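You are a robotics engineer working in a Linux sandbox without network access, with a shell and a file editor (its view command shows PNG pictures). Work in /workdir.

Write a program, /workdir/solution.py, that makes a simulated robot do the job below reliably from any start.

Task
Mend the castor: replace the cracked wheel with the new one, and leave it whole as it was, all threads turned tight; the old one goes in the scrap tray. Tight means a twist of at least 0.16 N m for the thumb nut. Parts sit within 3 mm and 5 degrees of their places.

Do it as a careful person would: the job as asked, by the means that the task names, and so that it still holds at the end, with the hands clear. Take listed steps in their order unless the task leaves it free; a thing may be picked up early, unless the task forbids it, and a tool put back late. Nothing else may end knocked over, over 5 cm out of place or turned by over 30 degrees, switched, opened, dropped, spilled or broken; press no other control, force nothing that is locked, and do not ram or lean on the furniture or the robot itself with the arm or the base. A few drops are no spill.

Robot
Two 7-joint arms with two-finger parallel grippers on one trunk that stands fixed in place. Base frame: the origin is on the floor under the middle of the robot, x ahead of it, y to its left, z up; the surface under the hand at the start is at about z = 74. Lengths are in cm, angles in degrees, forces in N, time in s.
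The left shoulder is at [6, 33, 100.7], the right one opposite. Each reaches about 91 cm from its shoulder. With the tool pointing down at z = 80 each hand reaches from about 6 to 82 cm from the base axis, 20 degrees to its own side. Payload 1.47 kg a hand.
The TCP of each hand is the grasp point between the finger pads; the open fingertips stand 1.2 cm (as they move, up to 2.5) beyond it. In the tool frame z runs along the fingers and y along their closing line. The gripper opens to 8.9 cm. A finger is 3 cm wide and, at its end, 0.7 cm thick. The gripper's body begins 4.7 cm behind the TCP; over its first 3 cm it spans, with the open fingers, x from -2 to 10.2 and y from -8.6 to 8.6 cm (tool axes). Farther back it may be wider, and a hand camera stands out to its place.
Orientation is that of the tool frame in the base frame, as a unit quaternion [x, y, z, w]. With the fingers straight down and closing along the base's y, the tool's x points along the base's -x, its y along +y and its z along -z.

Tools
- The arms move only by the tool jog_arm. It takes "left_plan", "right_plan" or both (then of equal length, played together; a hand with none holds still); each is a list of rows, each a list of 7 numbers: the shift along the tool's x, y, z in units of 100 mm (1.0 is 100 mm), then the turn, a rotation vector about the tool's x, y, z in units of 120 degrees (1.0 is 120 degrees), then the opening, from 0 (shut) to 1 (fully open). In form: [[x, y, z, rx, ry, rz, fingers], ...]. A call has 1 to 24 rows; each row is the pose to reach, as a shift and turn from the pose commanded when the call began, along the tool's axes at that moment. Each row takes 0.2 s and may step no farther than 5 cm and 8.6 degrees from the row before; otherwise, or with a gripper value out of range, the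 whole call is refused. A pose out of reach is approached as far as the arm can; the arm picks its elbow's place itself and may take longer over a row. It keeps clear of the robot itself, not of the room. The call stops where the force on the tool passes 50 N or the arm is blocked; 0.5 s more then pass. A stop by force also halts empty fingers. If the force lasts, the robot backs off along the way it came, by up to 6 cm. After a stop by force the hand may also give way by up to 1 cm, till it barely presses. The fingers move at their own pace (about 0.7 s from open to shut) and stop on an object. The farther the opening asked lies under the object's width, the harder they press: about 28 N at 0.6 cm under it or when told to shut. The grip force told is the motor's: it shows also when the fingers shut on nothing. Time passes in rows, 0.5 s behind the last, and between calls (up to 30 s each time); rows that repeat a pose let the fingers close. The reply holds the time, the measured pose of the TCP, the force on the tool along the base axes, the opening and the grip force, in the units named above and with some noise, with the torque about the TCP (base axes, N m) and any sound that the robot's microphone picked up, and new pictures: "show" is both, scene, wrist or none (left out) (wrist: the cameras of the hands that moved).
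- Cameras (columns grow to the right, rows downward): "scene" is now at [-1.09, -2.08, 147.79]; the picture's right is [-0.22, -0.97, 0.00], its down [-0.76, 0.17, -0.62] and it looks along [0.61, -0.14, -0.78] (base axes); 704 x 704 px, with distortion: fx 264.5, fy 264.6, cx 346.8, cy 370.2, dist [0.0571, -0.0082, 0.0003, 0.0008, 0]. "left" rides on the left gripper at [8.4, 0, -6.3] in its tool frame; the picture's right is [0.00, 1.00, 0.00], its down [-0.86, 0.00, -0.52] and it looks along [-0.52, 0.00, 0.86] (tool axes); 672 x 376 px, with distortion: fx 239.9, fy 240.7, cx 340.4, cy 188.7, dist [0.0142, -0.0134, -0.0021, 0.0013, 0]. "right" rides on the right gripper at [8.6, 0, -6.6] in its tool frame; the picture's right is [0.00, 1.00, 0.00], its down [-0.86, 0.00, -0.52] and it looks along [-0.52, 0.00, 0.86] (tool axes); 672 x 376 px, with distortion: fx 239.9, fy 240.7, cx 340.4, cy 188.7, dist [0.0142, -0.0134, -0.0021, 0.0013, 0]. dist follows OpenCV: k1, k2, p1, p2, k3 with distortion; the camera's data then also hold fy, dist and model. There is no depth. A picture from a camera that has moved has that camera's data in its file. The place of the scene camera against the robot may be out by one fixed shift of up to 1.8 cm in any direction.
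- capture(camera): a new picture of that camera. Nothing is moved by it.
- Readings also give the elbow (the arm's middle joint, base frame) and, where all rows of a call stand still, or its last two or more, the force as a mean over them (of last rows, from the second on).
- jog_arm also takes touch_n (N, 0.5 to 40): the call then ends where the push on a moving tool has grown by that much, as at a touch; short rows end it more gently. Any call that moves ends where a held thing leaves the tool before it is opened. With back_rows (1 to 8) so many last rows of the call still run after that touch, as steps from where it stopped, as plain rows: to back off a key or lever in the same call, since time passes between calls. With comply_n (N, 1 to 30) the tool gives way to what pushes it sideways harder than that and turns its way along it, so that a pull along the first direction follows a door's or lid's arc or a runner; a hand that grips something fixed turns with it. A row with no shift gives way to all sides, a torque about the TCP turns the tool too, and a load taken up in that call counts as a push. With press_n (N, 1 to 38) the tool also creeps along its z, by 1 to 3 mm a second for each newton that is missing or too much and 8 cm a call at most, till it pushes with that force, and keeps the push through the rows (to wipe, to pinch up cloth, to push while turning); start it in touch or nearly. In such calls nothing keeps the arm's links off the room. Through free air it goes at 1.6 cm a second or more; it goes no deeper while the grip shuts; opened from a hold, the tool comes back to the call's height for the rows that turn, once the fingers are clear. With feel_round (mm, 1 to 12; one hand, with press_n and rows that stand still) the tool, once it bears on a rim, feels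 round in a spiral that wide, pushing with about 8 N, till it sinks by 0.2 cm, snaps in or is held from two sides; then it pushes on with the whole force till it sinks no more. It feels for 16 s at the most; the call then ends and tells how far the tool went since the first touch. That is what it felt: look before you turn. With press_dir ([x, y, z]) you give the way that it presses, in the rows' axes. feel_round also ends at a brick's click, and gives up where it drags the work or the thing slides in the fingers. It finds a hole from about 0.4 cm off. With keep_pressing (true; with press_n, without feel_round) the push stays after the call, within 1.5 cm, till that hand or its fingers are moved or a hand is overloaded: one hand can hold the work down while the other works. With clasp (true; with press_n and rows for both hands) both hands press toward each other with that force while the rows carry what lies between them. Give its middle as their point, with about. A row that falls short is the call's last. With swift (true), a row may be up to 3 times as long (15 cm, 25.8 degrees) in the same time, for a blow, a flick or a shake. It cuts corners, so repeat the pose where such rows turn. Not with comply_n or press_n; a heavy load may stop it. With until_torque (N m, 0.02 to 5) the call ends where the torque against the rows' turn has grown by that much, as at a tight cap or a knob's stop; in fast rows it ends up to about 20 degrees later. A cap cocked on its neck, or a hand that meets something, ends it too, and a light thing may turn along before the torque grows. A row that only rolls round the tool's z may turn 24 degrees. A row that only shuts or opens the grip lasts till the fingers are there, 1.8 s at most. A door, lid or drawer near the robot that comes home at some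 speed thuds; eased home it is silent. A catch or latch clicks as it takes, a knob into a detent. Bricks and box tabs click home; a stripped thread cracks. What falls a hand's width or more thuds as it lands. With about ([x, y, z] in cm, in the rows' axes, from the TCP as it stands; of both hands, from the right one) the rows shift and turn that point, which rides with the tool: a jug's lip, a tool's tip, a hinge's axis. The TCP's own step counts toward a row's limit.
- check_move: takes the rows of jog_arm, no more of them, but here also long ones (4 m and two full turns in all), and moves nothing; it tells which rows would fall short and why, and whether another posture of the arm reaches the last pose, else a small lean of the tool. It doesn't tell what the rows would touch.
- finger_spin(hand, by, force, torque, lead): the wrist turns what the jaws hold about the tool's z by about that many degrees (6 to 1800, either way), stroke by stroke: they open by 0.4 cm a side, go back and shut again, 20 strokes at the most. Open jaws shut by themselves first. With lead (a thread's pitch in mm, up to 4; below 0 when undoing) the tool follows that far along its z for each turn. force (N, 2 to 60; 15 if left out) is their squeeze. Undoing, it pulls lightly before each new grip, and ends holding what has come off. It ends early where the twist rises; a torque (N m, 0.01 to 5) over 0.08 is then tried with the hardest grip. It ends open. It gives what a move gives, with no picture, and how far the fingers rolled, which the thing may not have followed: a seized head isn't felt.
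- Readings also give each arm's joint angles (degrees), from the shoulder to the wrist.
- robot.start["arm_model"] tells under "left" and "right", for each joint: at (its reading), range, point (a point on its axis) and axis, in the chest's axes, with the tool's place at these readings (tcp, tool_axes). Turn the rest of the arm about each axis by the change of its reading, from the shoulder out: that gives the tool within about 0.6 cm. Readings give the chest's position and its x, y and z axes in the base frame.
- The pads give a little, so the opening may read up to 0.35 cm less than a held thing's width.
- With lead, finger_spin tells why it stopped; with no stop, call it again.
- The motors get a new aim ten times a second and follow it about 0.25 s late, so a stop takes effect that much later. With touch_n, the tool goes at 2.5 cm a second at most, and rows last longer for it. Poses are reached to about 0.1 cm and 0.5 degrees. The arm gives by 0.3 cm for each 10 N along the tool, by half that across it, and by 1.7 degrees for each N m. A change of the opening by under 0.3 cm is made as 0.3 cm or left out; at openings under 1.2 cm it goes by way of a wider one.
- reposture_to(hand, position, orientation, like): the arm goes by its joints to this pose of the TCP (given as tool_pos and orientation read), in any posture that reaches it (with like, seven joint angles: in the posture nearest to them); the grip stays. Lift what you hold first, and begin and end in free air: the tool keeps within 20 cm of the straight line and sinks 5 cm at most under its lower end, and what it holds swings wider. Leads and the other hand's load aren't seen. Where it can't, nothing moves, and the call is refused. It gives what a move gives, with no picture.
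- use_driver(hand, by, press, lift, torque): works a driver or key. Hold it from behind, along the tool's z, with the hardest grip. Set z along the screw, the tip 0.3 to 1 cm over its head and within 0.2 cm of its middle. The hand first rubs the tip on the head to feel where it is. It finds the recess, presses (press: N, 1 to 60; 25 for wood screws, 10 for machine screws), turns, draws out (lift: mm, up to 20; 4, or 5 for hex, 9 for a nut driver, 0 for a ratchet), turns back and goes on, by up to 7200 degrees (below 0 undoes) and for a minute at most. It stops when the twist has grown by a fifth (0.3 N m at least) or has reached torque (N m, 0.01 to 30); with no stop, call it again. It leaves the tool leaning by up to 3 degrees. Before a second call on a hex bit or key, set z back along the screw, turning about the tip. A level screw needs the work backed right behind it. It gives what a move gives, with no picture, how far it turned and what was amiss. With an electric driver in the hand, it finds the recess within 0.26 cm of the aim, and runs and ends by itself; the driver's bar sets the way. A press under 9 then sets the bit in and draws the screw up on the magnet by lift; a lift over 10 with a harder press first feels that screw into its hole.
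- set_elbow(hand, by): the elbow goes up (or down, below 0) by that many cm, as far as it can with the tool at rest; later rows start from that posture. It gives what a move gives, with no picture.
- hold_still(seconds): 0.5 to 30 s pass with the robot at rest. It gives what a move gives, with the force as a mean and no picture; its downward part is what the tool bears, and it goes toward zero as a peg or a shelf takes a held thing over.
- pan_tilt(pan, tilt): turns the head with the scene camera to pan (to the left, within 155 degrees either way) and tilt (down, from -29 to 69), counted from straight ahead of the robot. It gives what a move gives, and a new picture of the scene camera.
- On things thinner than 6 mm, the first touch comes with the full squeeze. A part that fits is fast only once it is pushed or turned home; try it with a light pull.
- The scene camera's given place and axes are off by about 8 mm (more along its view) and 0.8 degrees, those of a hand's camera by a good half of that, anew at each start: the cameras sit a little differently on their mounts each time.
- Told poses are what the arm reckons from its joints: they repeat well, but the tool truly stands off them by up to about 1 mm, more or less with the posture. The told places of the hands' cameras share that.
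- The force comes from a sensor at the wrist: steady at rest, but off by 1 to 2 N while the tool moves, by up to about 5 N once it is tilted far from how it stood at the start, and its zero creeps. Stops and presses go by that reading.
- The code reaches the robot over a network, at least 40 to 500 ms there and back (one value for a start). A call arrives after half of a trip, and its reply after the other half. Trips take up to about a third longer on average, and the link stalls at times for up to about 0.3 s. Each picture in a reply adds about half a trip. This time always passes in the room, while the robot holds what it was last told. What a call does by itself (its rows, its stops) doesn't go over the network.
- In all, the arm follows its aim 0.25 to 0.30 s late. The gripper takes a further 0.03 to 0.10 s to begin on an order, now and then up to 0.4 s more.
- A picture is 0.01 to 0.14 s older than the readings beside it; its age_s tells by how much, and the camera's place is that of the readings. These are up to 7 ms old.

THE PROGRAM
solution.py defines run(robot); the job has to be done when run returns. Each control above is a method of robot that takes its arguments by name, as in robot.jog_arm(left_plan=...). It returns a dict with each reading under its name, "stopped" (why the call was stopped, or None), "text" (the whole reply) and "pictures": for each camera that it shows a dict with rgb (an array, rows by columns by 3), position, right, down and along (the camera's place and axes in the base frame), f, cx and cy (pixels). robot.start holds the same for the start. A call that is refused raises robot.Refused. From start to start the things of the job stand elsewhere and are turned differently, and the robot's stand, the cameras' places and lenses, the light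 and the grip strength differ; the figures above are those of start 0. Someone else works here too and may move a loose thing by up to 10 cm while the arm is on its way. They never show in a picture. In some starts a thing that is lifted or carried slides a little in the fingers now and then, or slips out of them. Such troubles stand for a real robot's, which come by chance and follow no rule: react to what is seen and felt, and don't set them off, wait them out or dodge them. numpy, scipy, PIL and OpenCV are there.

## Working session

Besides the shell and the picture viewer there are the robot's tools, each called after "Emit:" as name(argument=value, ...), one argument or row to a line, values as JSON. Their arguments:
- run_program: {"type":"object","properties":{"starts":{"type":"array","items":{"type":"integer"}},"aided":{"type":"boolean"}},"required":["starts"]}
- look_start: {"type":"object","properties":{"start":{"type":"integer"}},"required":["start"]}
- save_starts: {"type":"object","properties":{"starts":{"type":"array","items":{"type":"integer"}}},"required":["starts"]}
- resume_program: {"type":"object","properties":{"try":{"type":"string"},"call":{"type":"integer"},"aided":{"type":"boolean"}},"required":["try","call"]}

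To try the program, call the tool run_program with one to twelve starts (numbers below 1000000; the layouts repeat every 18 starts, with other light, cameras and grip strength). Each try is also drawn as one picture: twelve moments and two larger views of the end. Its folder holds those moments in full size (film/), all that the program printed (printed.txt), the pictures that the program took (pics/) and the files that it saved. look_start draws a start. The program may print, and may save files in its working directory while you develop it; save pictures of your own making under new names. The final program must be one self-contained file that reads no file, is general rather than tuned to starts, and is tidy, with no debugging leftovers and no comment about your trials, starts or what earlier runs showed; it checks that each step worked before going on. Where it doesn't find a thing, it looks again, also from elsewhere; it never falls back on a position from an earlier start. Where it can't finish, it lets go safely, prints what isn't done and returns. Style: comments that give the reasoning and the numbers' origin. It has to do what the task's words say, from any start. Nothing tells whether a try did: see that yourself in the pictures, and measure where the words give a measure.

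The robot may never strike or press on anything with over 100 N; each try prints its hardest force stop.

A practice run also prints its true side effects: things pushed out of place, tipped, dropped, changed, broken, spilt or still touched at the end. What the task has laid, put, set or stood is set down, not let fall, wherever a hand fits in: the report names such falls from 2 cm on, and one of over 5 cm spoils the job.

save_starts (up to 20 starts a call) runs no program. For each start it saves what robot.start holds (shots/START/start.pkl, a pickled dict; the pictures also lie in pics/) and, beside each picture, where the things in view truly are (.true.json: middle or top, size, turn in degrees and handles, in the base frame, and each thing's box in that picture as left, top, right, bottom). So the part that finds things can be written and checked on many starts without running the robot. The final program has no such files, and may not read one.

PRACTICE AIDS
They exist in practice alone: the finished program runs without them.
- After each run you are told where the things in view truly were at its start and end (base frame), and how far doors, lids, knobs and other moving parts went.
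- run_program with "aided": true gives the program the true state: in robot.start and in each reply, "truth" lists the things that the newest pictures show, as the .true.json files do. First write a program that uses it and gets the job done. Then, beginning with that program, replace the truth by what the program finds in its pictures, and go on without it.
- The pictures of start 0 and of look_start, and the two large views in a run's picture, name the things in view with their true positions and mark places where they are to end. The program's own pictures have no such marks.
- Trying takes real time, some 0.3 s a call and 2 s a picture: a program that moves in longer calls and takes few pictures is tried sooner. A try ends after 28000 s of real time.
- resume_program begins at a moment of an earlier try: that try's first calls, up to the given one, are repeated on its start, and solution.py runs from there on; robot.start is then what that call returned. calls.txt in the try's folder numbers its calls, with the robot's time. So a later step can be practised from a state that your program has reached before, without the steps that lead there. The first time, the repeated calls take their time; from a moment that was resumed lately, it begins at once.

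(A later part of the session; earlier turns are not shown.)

Emit:
run_program(
  starts=[0,1],
  aided=true,
)

```text
start 0: the program ran to its end; ended at 850 s after 290 calls; force stops 0; side effects: none; picture: runs/015_start0/film.png
truly, at the start (base frame, cm): new wheel middle [47.6, 14.4, 75.9], turned -88.0 degrees; brass collar middle [66.0, -5.0, 83.1], turned -90.0 degrees; thumb nut middle [66.0, -5.0, 84.4], turned -90.0 degrees; axle cap middle [66.0, -5.0, 86.5], turned -90.0 degrees; cracked wheel middle [66.0, -5.0, 80.7], turned -90.0 degrees; scrap tray top [65.8, -37.2, 74.4], turned -71.0 degrees
truly, at the end (base frame, cm): new wheel middle [66.1, -5.0, 80.7], turned -112.0 degrees; brass collar middle [66.0, -5.0, 83.1], turned -90.0 degrees; thumb nut middle [66.0, -5.0, 84.4], turned -79.0 degrees; axle cap middle [66.0, -5.0, 86.5], turned -90.0 degrees; cracked wheel middle [65.8, -37.1, 76.3], turned -123.0 degrees; scrap tray top [65.8, -37.2, 74.4], turned -71.0 degrees; scrap tray middle [65.8, -37.2, 75.5], turned -71.0 degrees
Done: the castor is mended and the cracked wheel is in the tray.
snags: [] cpu 24

start 1: the program ran to its end; ended at 2132 s after 963 calls; force stops 0; side effects: none; picture: runs/015_start1/film.png
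truly, at the start (base frame, cm): new wheel middle [67.7, 34.4, 75.9], turned -79.0 degrees; brass collar middle [66.0, 10.0, 83.1], turned -90.0 degrees; thumb nut middle [66.0, 10.0, 84.4], turned -90.0 degrees; axle cap middle [66.0, 10.0, 86.5], turned -90.0 degrees; cracked wheel middle [66.0, 10.0, 80.7], turned -90.0 degrees; scrap tray top [65.9, -26.3, 74.4], turned -100.0 degrees
truly, at the end (base frame, cm): new wheel middle [66.0, 10.0, 80.7], turned -106.0 degrees; brass collar middle [66.0, 10.0, 83.1], turned -84.0 degrees; thumb nut middle [66.0, 10.0, 84.4], turned 85.0 degrees; axle cap middle [66.0, 10.0, 86.6], turned -91.0 degrees; cracked wheel middle [65.9, -26.2, 76.3], turned -144.0 degrees; scrap tray top [65.9, -26.3, 74.4], turned -100.0 degrees; scrap tray middle [65.9, -26.3, 75.5], turned -100.0 degrees
nags: ["273 t=856.1 SNAG in reach_for: the left hand didn't get to [59. 33. 83.]", "288 t=884.7 SNAG in reach_for: the left hand didn't get to [62. 30. 93.]", "303 t=913.3 SNAG in reach_for: the left hand didn't get to [62. 30. 93.]", '322 t=952.2 SNAG in reach_for: the fingers met something on their way to the cap', '343 t=1000.4 SNAG in reach_for: the fingers met something on their way to the cap', '364 t=1047.4 SNAG in reach_for: the fingers met something on their way to the cap', '385 t=1094.4 SNAG in reach_for: the fingers met something on their way to the cap', "402 t=1131.4 SNAG in reach_for: the left hand didn't get to [62. 30. 93.]", '421 t=1169.8 SNAG in reach_for: the fingers met something on their way to the cap', '442 t=1218.3 SNAG in reach_for: the fingers met something on their way to the cap', "496 t=1315.0 SNAG in feel_cap: the left hand didn't get to [66. 10. 91.]", "518 t=1353.9 SNAG in feel_cap: the left hand didn't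 get to [66. 10. 91.]", "540 t=1392.9 SNAG in feel_cap: the left hand didn't get to [66. 10. 91.]", "562 t=1432.0 SNAG in feel_cap: the left hand didn't get to [66. 10. 91.]", "584 t=1471.2 SNAG in feel_cap: the left hand didn't get to [66. 10. 91.]", "606 t=1510.3 SNAG in feel_cap: the left hand didn't get to [66. 10. 91.]", "628 t=1548.1 SNAG in feel_cap: the left hand didn't get to [66. 10. 91.]", "650 t=1586.2 SNAG in feel_cap: the left hand didn't get to [66. 10. 91.]", "672 t=1625.3 SNAG in feel_cap: the left hand didn't get to [66. 10. 91.]", "694 t=1662.2 SNAG in feel_cap: the left hand didn't get to [66. 10. 91.]", "716 t=1699.7 SNAG in feel_cap: the left hand didn't get to [66. 10. 91.]", "738 t=1739.0 SNAG in feel_cap: the left hand didn't get to [66. 10. 91.]", "760 t=1777.2 SNAG in feel_cap: the left hand didn't get to [66. 10. 91.]", "782 t=1815.2 SNAG in feel_cap: the left hand didn't get to [66. 10. 91.]", "804 t=1853.4 SNAG in feel_cap: the left hand didn't get to [66. 10. 91.]", "826 t=1892.3 SNAG in feel_cap: the left hand didn't get to [66. 10. 91.]", "849 t=1932.3 SNAG in feel_cap: the left hand didn't get to [66. 10. 91.]", "871 t=1970.3 SNAG in feel_cap: the left hand didn't get to [66. 10. 91.]", "893 t=2009.6 SNAG in feel_cap: the left hand didn't get to [66. 10. 91.]", "915 t=2048.8 SNAG in feel_cap: the left hand didn't get to [66. 10. 91.]", "937 t=2086.8 SNAG in feel_cap: the left hand didn't get to [66. 10. 91.]", "959 t=2124.7 SNAG in feel_cap: the left hand didn't get to [66. 10. 91.]"] cpu 89
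```

```bash
cd /workdir; wc -l dev/p1_vision.py dev/p2_hand.py dev/p3_job.py dev/harness.py; cat dev/p3_job.py
```

```text
  395 dev/p1_vision.py
  180 dev/p2_hand.py
  621 dev/p3_job.py
   74 dev/harness.py
 1270 total


# ------------------------------------------------------------------------ the job

WHEELS = (OLD, NEW)
BUILD_ORDER = (NEW, COLLAR, NUT, CAP)
TIGHT = 0.25       # N m; half as much again as asked, for the wrist sensor's noise.
NUT_TRAVEL = 0.9   # From where its thread begins to where it is tight: six turns.
HOVER = 15.5       # Over the table, the TCP's height at which open fingers clear the cap by 1 cm,
TRAVEL = 18.8      # and that at which a held wheel clears the axle by as much.


class Job:
    def __init__(self, robot):
        self.robot = robot
        self.hands = [Hand(robot, "left"), Hand(robot, "right")]
        self.table = TABLE
        self.head_view, self.head_shift = None, np.zeros(3)
        self.axle = self.worker = self.tray = None
        self.place = {}      # The last known pose of each part that no hand holds.
        self.unsure = set()  # Parts that may have left that place.
        self.fast = set()    # Parts that are screwed or pushed home again.

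    # ---- what is known

    def level(self, point, height):
        return at_height(point, self.table + height)

    def seat(self, part):
        return Pose(self.level(self.axle, part.seat))

    def on_axle(self, pose):
        return apart(pose.at, self.axle) < 0.6 and pose.at[2] > self.table + 4

    @property
    def stack(self):
        """The parts on the axle, from the bottom up."""
        return sorted((part for part, pose in self.place.items() if self.on_axle(pose)),
                      key=lambda part: self.place[part].at[2])

    def gap_under(self, part):
        return self.place[part].at[2] - self.seat(part).at[2]

    @property
    def in_order(self):
        """Whether the axle holds the beginning of the mended stack, each part well down."""
        stack = self.stack
        return (tuple(stack) == BUILD_ORDER[:len(stack)]
                and all(self.gap_under(part) < 0.5 + NUT_TRAVEL * (part is NUT) for part in stack))

    @property
    def scrapped(self):
        """Flat on the tray's floor the wheel has 1.7 cm of play to each side."""
        pose = self.place.get(OLD)
        return bool(pose and self.tray and apart(pose.at, self.tray.at) < 3 and pose.tilt < 5
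                    and pose.at[2] < self.table + TRAY_FLOOR + OLD.half + 0.6)

    def nearer(self, point):
        return min(self.hands, key=lambda hand: apart(hand.shoulder, point))

    def hand_for(self, point, wished):
        return wished if apart(wished.shoulder, point) < REACH - 3 else self.nearer(point)

    # ---- getting about

    def rise(self, hand):
        if hand.aim.at[2] < self.table + TRAVEL - 0.3:
            hand.go(self.level(hand.aim.at, TRAVEL), rest=0)

    def travel(self, hand, goal):
        """Go to a pose above the work, passing over everything on the table."""
        far_turn = abs(hand.roll(goal) - hand.joints[6] - 180) > 100
        if apart(hand.aim.at, goal.at) > 4 or far_turn:
            self.rise(hand)
            if far_turn:
                hand.roll_to(hand.roll(goal))
            if goal.at[2] < self.table + TRAVEL:
                hand.go(self.level(goal.at, TRAVEL), goal.rot, rest=0)
        hand.go(goal.at, goal.rot)

    def park(self, hand):
        """Out to its own side, clear of the work and of the head's view."""
        point = self.level([54, 50 * hand.side], 32)
        if np.linalg.norm(hand.aim.at - point) > 3:
            self.rise(hand)
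            hand.opening = FULL_OPEN
            self.travel(hand, Pose(point, hand.facing(point)))
        if abs(hand.joints[2]) > 45:
            # With the elbow right over the arm's line, no joint nears its stop later.
            with suppress(self.robot.Refused):
                hand.read(self.robot.reposture_to(
                    hand=hand.name, position=point.tolist(), orientation=hand.facing(point).as_quat().tolist(),
                    like=[-20, 10, 0, 90, 0, 80, ROLL - 180]))
                hand.aim = hand.pose

    def make_room(self, hand=None):
        """Park the empty hands, except this one."""
        for other in self.hands:
            if other is not hand and not other.part:
                self.park(other)

    def hover(self, hand, point, roll):
        """A picture from above a point, or from as near as the reach and the leaflet allow."""
        self.make_room(hand)
        if hand.opening < FULL_OPEN:
            self.rise(hand)
            hand.open(FULL_OPEN)
        out = at_height([min(point[0], self.axle[0] + 8), point[1]], 0) - at_height(hand.shoulder, 0)
        point = self.level(hand.shoulder + unit(out) * np.clip(np.linalg.norm(out), 28, REACH), HOVER)
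        self.travel(hand, Pose(point, hand.facing(point, roll)))
        return hand.look()

    # ---- measuring the castor

    def overview(self, pan=0, tilt=50):
        self.make_room()
        picture = self.robot.pan_tilt(pan=pan, tilt=tilt)["pictures"]["scene"]
        self.head_view = View(picture, np.add(picture["position"], self.head_shift))

    def spot_castor(self, view, grid):
        at, contrast = spot_wheel(view, grid, self.table + OLD.seat + OLD.half, OLD)
        return at if contrast > RING_CONTRAST else None

    def calibrate(self, hand, views, spread):
        """Find the camera's true mount, and how far off the castor's place is, from views
        at several rolls: the mount's error turns with the hand, the castor doesn't."""
        things = [(COVERED_WHEEL, self.seat(OLD)), (NUT.shape, self.seat(NUT)), (CAP.shape, self.seat(CAP))]

        def model(x):
            for view in views:
                view.set_mount(x[:6])
            return [(shape, Pose(pose.at + x[6:])) for shape, pose in things]

        x, share = fit(views, model, [*hand.mount, 0, 0, 0], [0.6, 0.6, 1, 0.6, 0.6, 0.6, *spread],
                       (20, 10, 5, 2.5, 2))
        if share < 0.5:
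            raise Snag(f"the {hand.name} camera's views of the castor don't agree")
        hand.mount = x[:6]
        return x[6:]

    def feel_cap(self):
        """The height of the cap's top, felt with the shut fingers."""
        hand = self.worker
        above = self.level(self.axle, CAP.seat + CAP.half + tip_length(0) + 1.5)
        self.travel(hand, Pose(above, hand.facing(above)))
        hand.open(0.0)
        if not hand.touch(-2.5 * UP, speed=0.6):
            raise Snag("the fingers didn't meet the cap")
        return hand.pose.at[2] - tip_length(0)

    def measure_castor(self):
        """Place the axle to a fraction of a millimetre, and the table with it."""
        for pan, tilt in ((0, 50), (20, 45), (-20, 45), (0, 35)):
            self.overview(pan, tilt)
            self.axle = rough = self.spot_castor(self.head_view, Grid((20, -70), (95, 70), 0.4))
            if rough is not None:
                break
        else:
            raise Snag("the castor isn't to be seen")
        # Where both reach it alike, the left hand works: the new wheel lies on its side.
        self.worker, helper = sorted(self.hands, key=lambda hand: apart(hand.shoulder, rough) - hand.side / 2)
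        views = [self.hover(self.worker, rough - [3, 0, 0], ROLL)]
        self.axle = self.spot_castor(views[0], Grid(rough - 15, rough + 15, 0.25))
        if self.axle is None:
            raise Snag("the castor isn't where the head saw it")
        views += [self.hover(self.worker, self.axle, roll) for roll in (170, 110, 50)]
        self.axle = self.axle + self.calibrate(self.worker, views, (1, 1, 0.3))
        self.table = self.feel_cap() - CAP.seat - CAP.half
        self.axle = self.axle + self.calibrate(self.worker, views, (1, 1, 1e-4))
        self.calibrate(helper, [self.hover(helper, self.axle, roll) for roll in (40, 80, 120)], (0.02, 0.02, 1e-4))
        self.head_shift = at_height(self.axle - rough, 0)
        self.place = {part: self.seat(part) for part in (OLD, COLLAR, NUT, CAP)}

    # ---- finding loose things

    def plausible(self, point):
        """Over the table's free part, short of the leaflet with its drawings of the parts."""
        return (-44 < point[0] - self.axle[0] < 16 and abs(point[1] - self.axle[1]) < 70
                and -1 < point[2] - self.table < 16)

    def spot(self, view, part, near, within):
        """Rough places of a part in one view, the nearest first."""
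        if part in WHEELS:
            grid = Grid(near - within, near + within, 0.25 + within / 400)
            at, contrast = max((spot_wheel(view, grid, self.table + top, part) for top in (3.8, 5.4, 7.0, 8.6)),
                               key=lambda pair: pair[1])
            places = [at] if contrast > RING_CONTRAST else []
        else:
            places = []
            for ray, distance in spot_blobs(view, part):
                low, high = (self.table + np.array([part.half, 13]) - view.at[2]) / min(ray[2], -0.1)
                if 0.6 * high < distance < 1.7 * low:
                    places.append(view.at + ray * (low if distance > 0.8 * low else max(distance, high)))
        return sorted((at for at in places if self.plausible(at) and apart(at, near) < within),
                      key=lambda at: apart(at, near))

    def measure(self, views, part, near):
        """A part's pose from two views, or None."""
        if part in WHEELS:
            starts = [Pose(at) for at in self.spot(views[-1], part, near, 14)]
        else:
            starts = [Pose(at, rot) for at in cross_blobs(views, part) if self.plausible(at)
                      for rot in part.lies]
        fits = [fit_pose(views, part.shape, start, (1, 1, 1), 10) for start in starts]
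        pose, share = max(fits, key=lambda pair: pair[1], default=(None, 0))
        if share < 0.45:
            return None
        if pose.tilt > 90 and part is not CAP:  # The others are the same either way up.
            pose = Pose(pose.at, pose.rot * DOWN)
        if pose.tilt < 8 and self.on_axle(pose):
            return Pose(at_height(self.axle, pose.at[2]))
        if pose.tilt < 8 and abs(pose.at[2] - self.table - part.half) < 0.25:
            return fit_pose(views, part.shape, Pose(self.level(pose.at, part.half)), (1, 1, 1e-4), 1e-3)[0]
        return pose

    def locate(self, hand, part, guess):
        """Look for a part round a guess, from up to three sides."""
        for roll in (ROLL - 55, ROLL + 35, ROLL + 125):
            view = self.hover(hand, guess, roll)
            for at in self.spot(view, part, guess, 22)[:1]:
                first = view if apart(at, guess) < 4 else self.hover(hand, at, roll)
                pose = self.measure([first, self.hover(hand, at, roll + 55)], part, at)
                if pose:
                    return pose
        return None

    def guesses(self, part):
        """Where it last was; where the head sees it; then the table, bit by bit."""
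        if part in self.place:
            yield self.place[part].at
        self.overview()
        yield from self.spot(self.head_view, part, self.axle, 70)[:3]
        for step in ((0, 0), (-22, 0), (0, 24), (0, -24), (-24, 32), (-24, -32)):
            yield self.axle + [*step, 0]

    def find(self, part, wished):
        """Measure where a part is, with the wished hand if that reaches it.  Gives the
        hand that was used, whose errors then cancel in the grip."""
        for guess in self.guesses(part):
            hand = self.hand_for(guess, wished)
            pose = self.locate(hand, part, guess)
            if pose:
                self.place[part] = pose
                self.unsure.discard(part)
                return hand
        raise Lost(f"the {part.name} is nowhere to be seen")

    def spot_tray(self):
        grid = Grid((15, -75), (self.axle[0] + 30, 75), 0.4)
        for pan in (-25, 25, 0):
            guess, cover = spot_tray(self.head_view, grid, self.table)
            if cover > 0.3:  # With the wheel in it, half of it is still red.
                return fit_tray([self.head_view], guess, (6, 3, 2))[0]
            self.overview(pan)
        raise Snag("the tray isn't to be seen")

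    def find_tray(self):
        """Measure the tray with an empty hand: a held wheel fills the camera's view."""
        at = self.spot_tray().at
        hand = self.nearer(at)
        views = [self.hover(hand, at, roll) for roll in (ROLL - 55, ROLL)]
        guess, _ = spot_tray(views[-1], Grid(at - 30, at + 30, 0.4), self.table)
        tray, share = fit_tray(views, guess, (24, 12, 6, 3))
        if share < 0.2 or apart(tray.at, at) > 3:
            raise Snag("the tray isn't where the head saw it")
        self.tray = tray

    def free_spot(self, part, wish, hands):
        """The bare place nearest to a wish that has room for a part and the fingers."""
        grid = Grid(self.axle - [45, 45, 0], self.axle + [5, 45, 0], 0.5)
        free = bare(self.head_view.plan(grid, self.table))
        free &= grid.away(self.axle) > (10 if part in WHEELS else 13)  # Room for the hand's body.
        for other, pose in self.place.items():
            free &= grid.away(pose.at) > other.radius
        room = cv2.distanceTransform(np.pad(free, 1).astype(np.uint8), cv2.DIST_L2, 5)[1:-1, 1:-1] * grid.cell
        cost = grid.away(wish) + 10 * np.maximum(0, part.radius + 4.5 - room)
        for hand in hands:
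            cost += 10 * np.maximum(0, np.abs(grid.away(hand.shoulder) - 48) - 14)
        return grid.best(-cost, self.table)[0]

    # ---- handling parts

    def obstacles(self, part):
        """Points on all that the hand has to keep clear of when it takes this part."""
        points = [self.level(self.axle, height) + circle(0.5, 0, 4) for height in range(5, 13)]
        if self.tray:
            corners = self.tray.place(rounded_square(TRAY_HALF - 0.3, TRAY_RIM))
            points += [corners + share * (np.roll(corners, 1, 0) - corners) for share in np.arange(0, 1, 0.1)]
        points += [pose.place(circle(other.radius, other.half * end))
                   for other, pose in self.place.items() if other is not part for end in (0, 1)]
        return np.vstack(points)

    def grip_pose(self, hand, part, pose, roll, lean):
        """The tool's pose with the lower corner of the fingertips just clear of what the
        part stands on, and the part well inside the pads, which are 2.6 cm wide."""
        rot = hand.facing(pose.at, roll, lean)
        normal, tips = (pose.axis, part.tips) if pose.tilt < 45 else (UP, CAP.tips)
        nx, _, nz = rot.inv().apply(normal)
        x = np.clip((lean + np.clip(hold_of(Pose(pose.at, rot), pose)[2], *LEANS)) / 90, -0.7, 0.7)
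        z = tip_length(part.width) + (0.5 - 1.3 * abs(nx) - x * nx) / min(nz, -0.3)
        return Pose(pose.at + normal * (tips + 0.5) - rot.apply([x, 0, z]), rot)

    def plan_grip(self, hand, part, goal=None):
        """The plainest grip that the arm reaches, that keeps clear of the neighbours, and
        with which the part can be brought upright to the goal."""
        pose, obstacles = self.place[part], self.obstacles(part)
        if self.on_axle(pose):
            obstacles = obstacles[:0]
        if 8 < pose.tilt < 165:  # The pads have to close square to its axis.
            square = hand.side * (heading(pose.axis) - hand.bearing(pose.at))
            rolls = [square % 360, (square + 180) % 360]
        else:
            rolls = range(30, 331, 15)

        def judge(roll, lean):
            tool = self.grip_pose(hand, part, pose, roll, lean)
            hold = hold_of(tool, pose)
            x, y, z = tool.rot.inv().apply(obstacles - tool.at).T
            fingers = np.min([2 - abs(x), part.width / 2 + 3.4 - abs(y), 3 - z], axis=0)
            body = np.min([7.1 - abs(x - 4.1), 9.6 - abs(y), -3.7 - z], axis=0)
            clash = max(np.max(fingers, initial=0), np.max(body, initial=0))
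            fails = (not 25 < roll < 335) + (not hand.reaches(Pose(self.level(tool.at, TRAVEL), tool.rot)))
            short = goal is not None and not self.can_carry(hand, hold, goal)
            unrighted = abs(hold[2] - np.clip(hold[2], *LEANS))
            return (1000 * fails + 200 * clash + 100 * short + 2 * unrighted + abs(hold[2]) + abs(lean) / 2
                    + abs(roll - ROLL) / 20), tool

        cost, tool = min((judge(roll, lean) for roll in rolls for lean in range(LEANS[0], LEANS[1] + 1, 5)),
                         key=lambda pair: pair[0])
        if cost > 1000:
            raise Snag(f"the {part.name} is out of reach")
        return tool

    def reach_for(self, hand, part, tool):
        """Bring the half-open fingers round a part, feeling their way.  Gives the way
        back out: along the tool, but straight up from the axle."""
        self.make_room(hand)
        way = UP if self.on_axle(self.place[part]) else -tool.axis
        height = min((self.table + HOVER + 1.5 - tool.at[2]) / way[2], 14)
        self.rise(hand)
        hand.opening = part.width + 1.8
        self.travel(hand, Pose(tool.at + way * height, tool.rot))
        if not hand.touch(tool.at + 2.5 * way - hand.aim.at, 4, speed=2.5):
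            hand.touch(tool.at - hand.aim.at, speed=1.5)
        if np.linalg.norm(hand.pose.at - tool.at) > 0.45:
            raise Snag(f"the fingers met something on their way to the {part.name}")
        return way * height

    def pick(self, hand, part, goal=None):
        pose = self.place[part]
        self.unsure.add(part)
        self.fast.discard(part)
        way_out = self.reach_for(hand, part, self.plan_grip(hand, part, goal))
        if part is NUT and self.on_axle(pose):
            pose = self.unscrew(hand)
        hand.grip(part, pose)
        del self.place[part]
        self.unsure.discard(part)
        if self.on_axle(pose):
            self.draw_off(hand)
        else:
            hand.check_hold(fresh=True)
            hand.go(hand.aim.at + unit(way_out), speed=5, rest=0)
            hand.go(hand.aim.at + way_out - unit(way_out), speed=10, rest=0)

    @staticmethod
    def carry_pose(hand, hold, point):
        """The tool's pose that has a part so held upright, or as nearly as can be, with its
        middle at point.  A tool that leans back does so toward the shoulder."""
        lean = np.clip(hold[2], *LEANS)
        rot = hand.facing(point, 180 if lean < -8 else ROLL, lean)
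        return Pose(point - rot.apply([hold[0], 0, hold[1]]), rot)

    def can_carry(self, hand, hold, point):
        tool = self.carry_pose(hand, hold, point)
        return hand.reaches(Pose(self.level(tool.at, TRAVEL), tool.rot))

    def carry(self, hand, point):
        """Bring the held part high over a point, and see how it sits by now."""
        tool = self.carry_pose(hand, hand.hold, point)
        self.travel(hand, Pose(self.level(tool.at, TRAVEL), tool.rot))
        return hand.check_hold()

    def let_go(self, hand):
        part = hand.part
        self.place[part] = hand.carried
        hand.open(part.width + 1.8)
        hand.go(hand.aim.at + 2 * UP, speed=5, rest=0)
        self.rise(hand)

    def put_down(self, hand, spot):
        """Lower the held part onto the surface at spot, and let go once it bears."""
        part = hand.part
        self.carry(hand, spot)
        tool = self.carry_pose(hand, hand.hold, spot + part.half * UP)
        hand.go(at_height(tool.at, hand.aim.at[2]), tool.rot, rest=0)
        # A leaning finger's corner may touch first, with the part some millimetres up.
        slack = 0.6 + np.sin(np.radians(180 - tool.tilt))
        if not hand.touch((tool.at[2] + slack + 0.4 - hand.aim.at[2]) * UP, 4, speed=2.5):
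            hand.touch(-(slack + 1.4) * UP)
        if hand.pose.at[2] > tool.at[2] + slack:
            raise Snag(f"something is in the way of the {part.name}")
        if hand.carried.tilt > 5:
            self.unsure.add(part)
        self.let_go(hand)

    def put_away(self, hand):
        """Wheels go where both hands reach them; small parts beside that place."""
        part = hand.part
        if part in WHEELS:
            spot = self.free_spot(part, [self.axle[0] - 22, 0], self.hands)
        else:
            spot = self.free_spot(part, self.axle + [-17, 12 * self.worker.side, 0], [hand, self.worker])
        self.put_down(hand, spot)

    def fetch(self, part, hand, goal):
        """Get a part into this hand, held so that it can go to the goal.  Tells whether
        it is; otherwise it has been laid where, and as, that hand can take it."""
        taker = self.worker
        if part not in self.stack:
            taker = self.find(part, hand)
            if part in self.stack or taker is not self.hand_for(self.place[part].at, hand):
                return False
        self.pick(taker, part, goal if taker is hand else None)
        if taker is hand and self.can_carry(hand, hand.hold, goal):
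            return True
        self.put_away(taker)
        return False

    # ---- stripping the axle

    def unscrew(self, hand):
        """Turn the nut off, at two turns or so to a call; gives its pose."""
        hold = hold_of(hand.pose, self.place[NUT])
        for _ in range(7):
            hand.spin(-900)
            if "come off" in hand.text:
                return held_pose(hand.pose, hold)
        raise Snag("the nut doesn't come off")

    def draw_off(self, hand):
        """Slide the held part up and off the axle, easing any jam."""
        part = hand.part
        for _ in range(5):
            rest = self.table + AXLE_TOP + 1.0 + part.half - hand.carried.at[2]
            # The cap lets go at about 10 N.
            if not hand.touch(rest * UP, 20 if part is CAP else 10, speed=1 if part is CAP else 2.5):
                return
            hand.move(hand.aim.at - 0.1 * UP + at_height(hand.force, 0) * 0.02)
        raise Snag(f"the {part.name} jams on the axle")

    def scrap(self):
        """The cracked wheel goes into the tray, by way of the table if that takes both hands."""
        hand = self.nearer(self.spot_tray().at)
        if hand is self.worker or OLD not in self.stack:
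            self.find_tray()
            goal = self.level(self.tray.at, TRAY_FLOOR)
        else:
            goal = None
        if not self.scrapped and self.fetch(OLD, hand, goal):
            self.put_down(hand, goal)
            self.unsure.add(OLD)
            self.find(OLD, hand)

    # ---- building up

    def thread_on(self, hand):
        """Slide the held part down the axle till it bears on what is below."""
        part = hand.part
        top = self.level(self.axle, AXLE_TOP + part.half)  # Resting on the axle's end.
        seen = self.carry(hand, top)
        for _ in range(4):
            if not seen or abs(hand.hold[2]) > 12 or abs(hand.hold[0]) > 1:
                raise Snag(f"the {part.name} sits badly in the fingers")
            tool = self.carry_pose(hand, hand.hold, top + 0.6 * UP)
            hand.go(tool.at, tool.rot, speed=10, rest=2)
            hand.check_hold()
            tool = self.carry_pose(hand, hand.hold, top + 0.4 * UP)
            hand.go(tool.at, tool.rot)
            if hand.touch(-0.95 * UP, speed=0.6):
                # Feeling round finds the hole from 3 mm; farther off it would tip the part.
                if hand.check_hold() and apart(hand.carried.at, self.axle) < 0.25:
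                    hand.press(8, feel_round=2.5)
            if hand.check_hold() and hand.carried.at[2] < top[2] - 0.35:
                break
            hand.go(at_height(hand.aim.at, tool.at[2] + 0.6), speed=5)
            seen = hand.check_hold()
        else:
            raise Snag(f"the {part.name} doesn't find the axle")
        end = self.seat(part).at[2] + NUT_TRAVEL * (part is NUT)
        for _ in range(4):
            left = hand.carried.at[2] - end
            if left > 0.8:
                hand.touch((0.6 - left) * UP, 5, speed=2)
            hand.press(8)
            if hand.carried.at[2] < end + 0.3:
                return
        raise Snag(f"the {part.name} sticks on the axle")

    def screw_down(self, hand):
        self.reach_for(hand, NUT, self.plan_grip(hand, NUT))
        self.unsure.add(NUT)
        for _ in range(7):
            hand.spin(900, torque=TIGHT)
            if "torque asked for" in hand.text:
                self.find(NUT, hand)
                if NUT in self.stack and self.gap_under(NUT) < 0.3:
                    return
                break
        raise Snag("the nut isn't tight down on the collar")

    def snap_on(self, hand):
        """Push the cap home with the shut fingers.  Short of its catch it stands 1 mm
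        or more above the height that it had at first."""
        home = self.table + CAP.seat + CAP.half
        self.unsure.add(CAP)
        self.feel_cap()
        for newtons in (22, 34):
            hand.press(newtons)
            if abs(self.feel_cap() - home) < 0.06:
                self.unsure.discard(CAP)
                return
        raise Snag("the cap doesn't snap home")

    def fasten(self):
        for part in self.stack:
            if part in (NUT, CAP) and part not in self.fast:
                (self.screw_down if part is NUT else self.snap_on)(self.worker)
                self.fast.add(part)

    def put_on(self, part):
        hand = self.worker
        if self.fetch(part, hand, self.axle):
            self.thread_on(hand)
            self.unsure.add(part)
            self.let_go(hand)
            self.find(part, hand)

    # ---- the course of the job

    def still_scrapped(self):
        """A last look with the head, in case someone has shifted the tray or the wheel."""
        tray = self.spot_tray()
        if any(apart(at, tray.at) < 4 for at in self.spot(self.head_view, OLD, tray.at, 14)):
            return True
        self.find_tray()
        self.find(OLD, self.nearer(tray.at))
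        return self.scrapped

    def step(self):
        """Do the next thing that is due.  Tells whether all is done."""
        if not self.place:
            self.measure_castor()
        self.overview()
        holders = [hand for hand in self.hands if hand.part]
        if holders:
            self.put_away(holders[0])
            return False
        for part in list(self.unsure):
            self.find(part, self.worker)
        if not self.in_order and self.stack[-1] is not OLD:
            self.pick(self.worker, self.stack[-1])
            self.put_away(self.worker)
        elif not self.scrapped:
            self.scrap()
        elif len(self.stack) < len(BUILD_ORDER):
            self.fasten()
            self.put_on(BUILD_ORDER[len(self.stack)])
            if self.in_order:
                self.fasten()
        else:
            self.fasten()
            return self.still_scrapped()
        return False

    def back_off(self):
        """After a snag: leave go of a part that is on the axle, and lift the hands clear."""
        for hand in self.hands:
            part = hand.part
            if part:
                pose = hand.carried
                if hand.has_lost or (self.on_axle(pose) and pose.at[2] - part.half < self.table + AXLE_TOP - 0.4):
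                    self.place[part], hand.part = pose, None
                    self.unsure.add(part)
            if not hand.part:
                hand.open(min(hand.width + 1.8, FULL_OPEN))
            if hand.aim.at[2] < self.table + TRAVEL - 0.3:
                hand.touch(self.level(hand.aim.at, TRAVEL) - hand.aim.at, 15, speed=2.5)

    def undone(self):
        stack = self.stack if self.in_order else []
        return (["the cracked wheel isn't in the tray"] * (not self.scrapped)
                + [f"the {part.name} isn't fitted" for part in BUILD_ORDER
                   if part not in stack or (part in (NUT, CAP) and part not in self.fast)])

    def run(self):
        troubles = (Snag, self.robot.Refused)
        why = "too many steps"
        for _ in range(40):  # Without a snag the job takes ten.
            try:
                if self.step():
                    self.make_room()
                    print("Done: the castor is mended and the cracked wheel is in the tray.")
                    return
            except Lost as lost:
                why = lost
                break
            except troubles as snag:
                why = snag
                with suppress(*troubles):
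                    self.back_off()
        for hand in self.hands:
            with suppress(*troubles):
                if hand.part:
                    self.put_away(hand)
                self.park(hand)
        print(f"Not done ({why}):", "; ".join(self.undone()))


def run(robot):
    Job(robot).run()
```

```bash
cd /workdir; cat dev/p2_hand.py; cat dev/harness.py
```

```text
# -------------------------------------------------------------------------- hands

FULL_OPEN = 8.88
DOWN = Rotation.from_quat([0, 1, 0, 0])
ROLL = 90.0          # The usual turn of the hand against its arm; the wrist stops at 5 and 355.
LEANS = (-60, 30)    # Beyond these the wrist, or the camera's side, would meet the table.
REACH = 69.0         # From the shoulder, seen from above, with the fingers straight down.


def tip_length(opening):
    """How far the fingertips stand beyond the TCP, as felt on the table."""
    return float(np.interp(opening, [2.1, 3.6, 5.0, 7.0, 8.9], [2.5, 2.45, 2.3, 1.88, 1.2]))


def between(a, b, share):
    return Pose(a.at + share * (b.at - a.at),
                a.rot * Rotation.from_rotvec(share * (a.rot.inv() * b.rot).as_rotvec()))


def hold_of(tool, pose):
    """How a part sits between the pads: its middle's x and z in tool axes, and its
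    swing, which is the lean that the tool needs for the part to be upright."""
    back = tool.rot.inv()
    (x, _, z), axis = back.apply(pose.at - tool.at), back.apply(pose.axis)
    return np.array([x, z, np.degrees(np.arctan2(-axis[0], -axis[2]))])


def held_pose(tool, hold):
    return Pose(tool.place(np.array([hold[0], 0, hold[1]])), tool.rot * turn([0, 1, 0], hold[2] + 180))


class Hand:
    """One arm with its gripper and camera, moved to poses in the base frame."""

    def __init__(self, robot, name):
        start = robot.start
        self.robot, self.name = robot, name
        self.side = 1 if name == "left" else -1
        self.shoulder = np.add(start["chest position"], start["arm_model"][name]["point"][0])
        self.part = self.hold = None  # What it holds, and how.
        self.read(start)
        self.aim, self.opening = self.pose, self.width
        view = View(self.pictures[name])
        self.mount = np.append(view.told_axes.inv().apply(view.at - self.pose.at), np.zeros(3))

    def read(self, reply):
        self.pose = Pose(np.array(reply[self.name + "_tool_pos"], float),
                         Rotation.from_quat(reply[self.name + "_orientation"]))
        self.force = np.array(reply[self.name + "_contact_force"], float)
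        self.width = reply[self.name + "_gripper_width"]
        self.joints = reply[self.name + "_joint angles"]
        self.text, self.pictures = reply["text"], reply.get("pictures")

    def look(self):
        """A picture at rest.  The camera is placed from the TCP, as its told place has
        an offset of its own."""
        self.jog([self.aim], show="wrist")
        return View(self.pictures[self.name], self.pose.at, self.mount)

    @property
    def carried(self):
        return held_pose(self.pose, self.hold)

    @property
    def has_lost(self):
        return self.part is not None and self.width < self.part.width - 0.6

    def bearing(self, point):
        return heading(point - self.shoulder)

    def facing(self, point, roll=ROLL, lean=0.0):
        """Fingers down at this point, turned by roll against the arm (at 0 the camera is
        on the shoulder's side), and leaning so as to lower the camera's side."""
        return turn(UP, self.bearing(point) + self.side * roll) * turn([0, -1, 0], lean) * DOWN

    def roll(self, pose):
        return self.side * (heading(pose.rot.apply([0, 1, 0])) - 90 - self.bearing(pose.at)) % 360

    def reaches(self, pose):
        """From arm_model: the wrist's middle is 24.7 behind the TCP and 7.6 nearer
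        the shoulder.  The arm counts as stretched when it is 64.3 from the shoulder."""
        arm = pose.at - 24.7 * pose.axis - self.shoulder
        outward = unit(arm - (arm @ pose.axis) * pose.axis)
        return np.linalg.norm(arm - 7.6 * outward) < 64.0

    def jog(self, poses, **how):
        """Run through these poses in one call.  Tells whether it was stopped."""
        first, last, back = self.aim, poses[-1], self.aim.rot.inv()
        rows = [[*back.apply(pose.at - first.at) / 10, *(back * pose.rot).as_rotvec(degrees=True) / 120,
                 min(1.0, self.opening / FULL_OPEN)] for pose in poses]
        reply = self.robot.jog_arm(**{self.name + "_plan": np.array(rows).tolist()}, **how)
        self.read(reply)
        # Rows count from the commanded pose, which no reading tells, so it is tracked here.
        way = last.at - first.at
        if "on the row's line" in self.text and way @ way > 1e-6:
            self.aim = between(first, last, (self.pose.at - first.at) @ way / (way @ way))
        elif reply["stopped"] or "out of reach" in self.text:
            self.aim = self.pose
        elif np.linalg.norm(self.force) < 3:
            # Unloaded, the tool hunts by 0.5 mm round its aim: trust each reading a little.
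            self.aim = between(last, self.pose, 0.3 if np.linalg.norm(last.at - self.pose.at) < 0.3 else 1)
        else:
            self.aim = last
        if self.has_lost:
            raise Snag(f"the {self.part.name} has left the fingers")
        return bool(reply["stopped"])

    def follow(self, poses, **how):
        return any(self.jog(piece, **how) for piece in np.array_split(poses, -(-len(poses) // 20)))

    def move(self, point, rot=None, speed=20.0, rest=1, **how):
        """Go straight to a pose at speed cm/s.  Tells whether the move was stopped."""
        first, goal = self.aim, Pose(np.array(point, float), self.aim.rot if rot is None else rot)
        angle = np.degrees((first.rot.inv() * goal.rot).magnitude())
        count = int(np.ceil(max(np.linalg.norm(goal.at - first.at) / (0.2 * speed), angle / 8, 1)))
        return self.follow([between(first, goal, k / count) for k in range(1, count + 1)] + [goal] * rest, **how)

    def go(self, point, rot=None, **how):
        """A move through free air, which has to arrive."""
        if self.move(point, rot, **how) or np.linalg.norm(self.pose.at - point) > 1.0:
            raise Snag(f"the {self.name} hand didn't get to {np.round(point)}")

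    def roll_to(self, roll):
        """Turn on the spot, by the way that doesn't cross the wrist's stop."""
        wound = self.joints[6] + 180
        angle = roll - wound - ((self.roll(self.aim) - wound + 180) % 360 - 180)
        steps = np.linspace(0, self.side * angle, int(abs(angle) / 8) + 2)[1:]
        self.follow([Pose(self.aim.at, turn(UP, step) * self.aim.rot) for step in steps])

    def touch(self, shift, newtons=3.0, speed=1.0):
        """Move by shift, ending at a touch; tells whether there was one.  A stop comes
        0.25 s late, which at 1 cm/s adds 6 N."""
        return self.move(self.aim.at + shift, speed=speed, touch_n=newtons)

    def press(self, newtons, **how):
        """Push straight down with this force for a second, then take the push off.
        It leaves the commanded pose 0.4 cm deeper for each 10 N."""
        rot = self.aim.rot
        self.jog([self.aim] * 5, press_n=newtons, press_dir=rot.inv().apply(-UP).tolist(), **how)
        self.aim = Pose(self.pose.at - self.force * [0.02, 0.02, 0.04], rot)
        self.move(self.pose.at)

    def open(self, opening):
        self.part, self.opening = None, opening
        self.jog([self.aim] * 2)

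    def grip(self, part, pose):
        """Shut the fingers on a part; its width tells whether it is there."""
        self.opening = 0.0
        self.jog([self.aim] * 3)
        if abs(self.width - part.width) > 0.35:
            raise Snag(f"the fingers shut to {self.width} cm, not on the {part.name}")
        self.part, self.hold = part, hold_of(self.pose, pose)

    def spin(self, degrees, **how):
        self.read(self.robot.finger_spin(hand=self.name, by=degrees, force=20,
                                         lead=PITCH if degrees > 0 else -PITCH, **how))
        self.aim, self.opening = self.pose, self.width

    def check_hold(self, fresh=False):
        """See how the part sits in the fingers, and tell whether it shows there.  One
        camera judges its depth to 2 mm only, so the known depth is kept unless the
        part has slid or swung.  Right after the grip (fresh) only x is in doubt."""
        view, part = self.look(), self.part

        def refit(spread):
            return fit([view], lambda x: [(part.shape, held_pose(self.pose, x))], self.hold, spread,
                       (16, 8, 4, 2))

        hold, share = refit([0.5, 1e-4, 1e-3 if fresh else 3])
        slide, _, swing = np.abs(hold - self.hold)
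        if not fresh and (share < 0.5 or slide > 0.04 or np.radians(swing) * part.radius > 0.1):
            hold, share = refit([0.5, 0.5, 5])
        elif not fresh:
            hold[2] = self.hold[2]
        if share > 0.45:
            self.hold = hold
        return share > 0.45


# ======== practice logger (not part of the final program) ========
import pickle as _pk, time as _time, traceback as _tb
_LOG = []; _BEST = [0]
_NAMES = {'cap': 'axle cap', 'thumb nut': 'thumb nut', 'collar': 'brass collar', 'cracked wheel': 'cracked wheel', 'new wheel': 'new wheel'}
class _Spy:
    def __init__(s, robot):
        s._r = robot; s.start = robot.start; s.Refused = robot.Refused; s.n = 0; s.truth = {}; s.t = 0; s.reads = {}; s.note(robot.start)
    def note(s, r):
        s.t = r.get('time', s.t)
        for t in r.get('truth') or []:
            if 'centre' in t: s.truth[t['name']] = t
    def __getattr__(s, name):
        f = getattr(s._r, name)
        def call(**kw):
            r = f(**kw); s.n += 1; s.note(r)
            h = 'left' if 'left_plan' in kw else 'right' if 'right_plan' in kw else kw.get('hand', kw.get('camera'))
            extra = [l for l in r['text'].split('\n') if not l.startswith(('time', 'left_', 'right_', 'chest', 'head', 'left joints', 'right joints'))]
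            opts = {k: (round(v, 2) if isinstance(v, float) else v) for k, v in kw.items() if not k.endswith('_plan') and k not in ('hand', 'camera', 'press_dir', 'position', 'orientation', 'like')}
            if h in ('left', 'right') and name != 'capture':
                _LOG.append(f"  {s.n} {s.t} {name} {h[0]} {opts or ''} p{r[h+'_tool_pos']} F{r[h+'_contact_force']} w{r[h+'_gripper_width']} g{r[h+'_grasp_force']} J{[round(j) for j in r[h+'_joint angles']]} {[e[:170] for e in extra] or ''}")
            else: _LOG.append(f"  {s.n} {s.t} {name} {h} {extra or ''}")
            if name in ('capture', 'pan_tilt') or kw.get('show'):
                _LOG.append('      T ' + '; '.join(f"{t['name'][:9]} {t['centre']} {t.get('tilt')}" for t in r.get('truth') or [] if 'centre' in t and t['name'] in _NAMES.values()))
                s.reads[s.n] = ({k: v for k, v in r.items() if k not in ('pictures', 'text')}, h)
            return r
        return call
def _fmt(v):
    if isinstance(v, Pose): return f"Pose({np.round(v.at, 2).tolist()},tilt {v.tilt:.1f})"
    if isinstance(v, np.ndarray): return str(np.round(v, 2).tolist()) if v.size < 10 else 'arr'
    if isinstance(v, (Part, Hand)): return v.name
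    if isinstance(v, (float, np.floating)): return f"{v:.2f}"
    if isinstance(v, (tuple, list)): return '(' + ', '.join(_fmt(x) for x in v[:4]) + ')'
    if isinstance(v, (bool, np.bool_, int, str, type(None))): return str(v)
    return '_'
def _wrap(owner, name, spy):
    f = getattr(owner, name) if isinstance(owner, type) else owner[name]
    def g(*a, **k):
        args = ', '.join(_fmt(x) for x in a if _fmt(x) != '_')
        if name == 'measure': _BEST[0] = 0
        if isinstance(owner, type) and name not in ('check_hold', 'measure', 'spot'): _LOG.append(f"> {name}({args})")
        try: r = f(*a, **k)
        except (Snag, Lost, spy.Refused) as e:
            if not getattr(e, 'told', 0): e.told = 1; _LOG.append(f"!! {spy.n} t={spy.t} SNAG in {name}: {e}")
            raise
        if r is not None and name not in ('check_hold', 'measure'): _LOG.append(f"< {name} = {_fmt(r)}")
        if name == 'check_hold' and a[0].part:
            h = a[0]; c = h.carried; t = spy.truth.get(_NAMES[h.part.name])
            _LOG.append(f"HOLD {spy.n} {h.part.name} ok={r} {'fresh' if k else ''} hold {np.round(h.hold, 2).tolist()} est {_fmt(c)}" + (f" err {np.round(c.at - t['centre'], 2).tolist()} true tilt {t['tilt']}" if t else ''))
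        if name == 'measure':
            t = spy.truth.get(_NAMES[a[2].name])
            _LOG.append(f"SEEN {spy.n} {a[2].name} {_fmt(r)} share {_BEST[0]:.2f}" + (f" err {np.round(r.at - t['centre'], 2).tolist()}" if t and r else '') + (f" true {t['centre']} tilt {t['tilt']}" if t else ''))
        if name == 'calibrate': _LOG.append(f"CAL {a[1].name} {np.round(a[1].mount, 2).tolist()} table {a[0].table:.2f} axle {np.round(a[0].axle + r, 2).tolist()}")
        return r
    if isinstance(owner, type): setattr(owner, name, g)
    else: owner[name] = g
_run = run
def run(robot):
    spy = _Spy(robot); t0 = _time.process_time()
    for n, f in list(vars(Job).items()):
        if type(f).__name__ == 'function' and n not in _QUIET and not n.startswith('_'): _wrap(Job, n, spy)
    _wrap(Hand, 'check_hold', spy)
    for n in ('spot_tray', 'fit_tray'): _wrap(globals(), n, spy)
    def _fit(*a, _f=fit, **k):
        r = _f(*a, **k); _BEST[0] = max(_BEST[0], r[1]) if len(a[2]) == 5 else r[1]
        if len(a[2]) != 5: _LOG.append(f"< fit {_fmt(r)}")
        return r
    globals()['fit'] = _fit
    try: _run(spy)
    except Exception: _LOG.append(_tb.format_exc()); print(_tb.format_exc()[-900:])
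    open('log.txt', 'w').write('\n'.join(_LOG) + '\n'); _pk.dump(getattr(spy, 'reads', {}), open('reads.pkl', 'wb'))
    print('snags:', [l[3:110] for l in _LOG if l.startswith('!!')], 'cpu', round(_time.process_time() - t0))
_QUIET = {'seat', 'travel', 'park', 'carry_pose', 'grip_pose', 'nearer', 'overview', 'run', 'level', 'rise', 'obstacles', 'on_axle', 'gap_under', 'hand_for', 'make_room', 'plausible', 'guesses', 'can_carry', 'hover', 'carry'}
```

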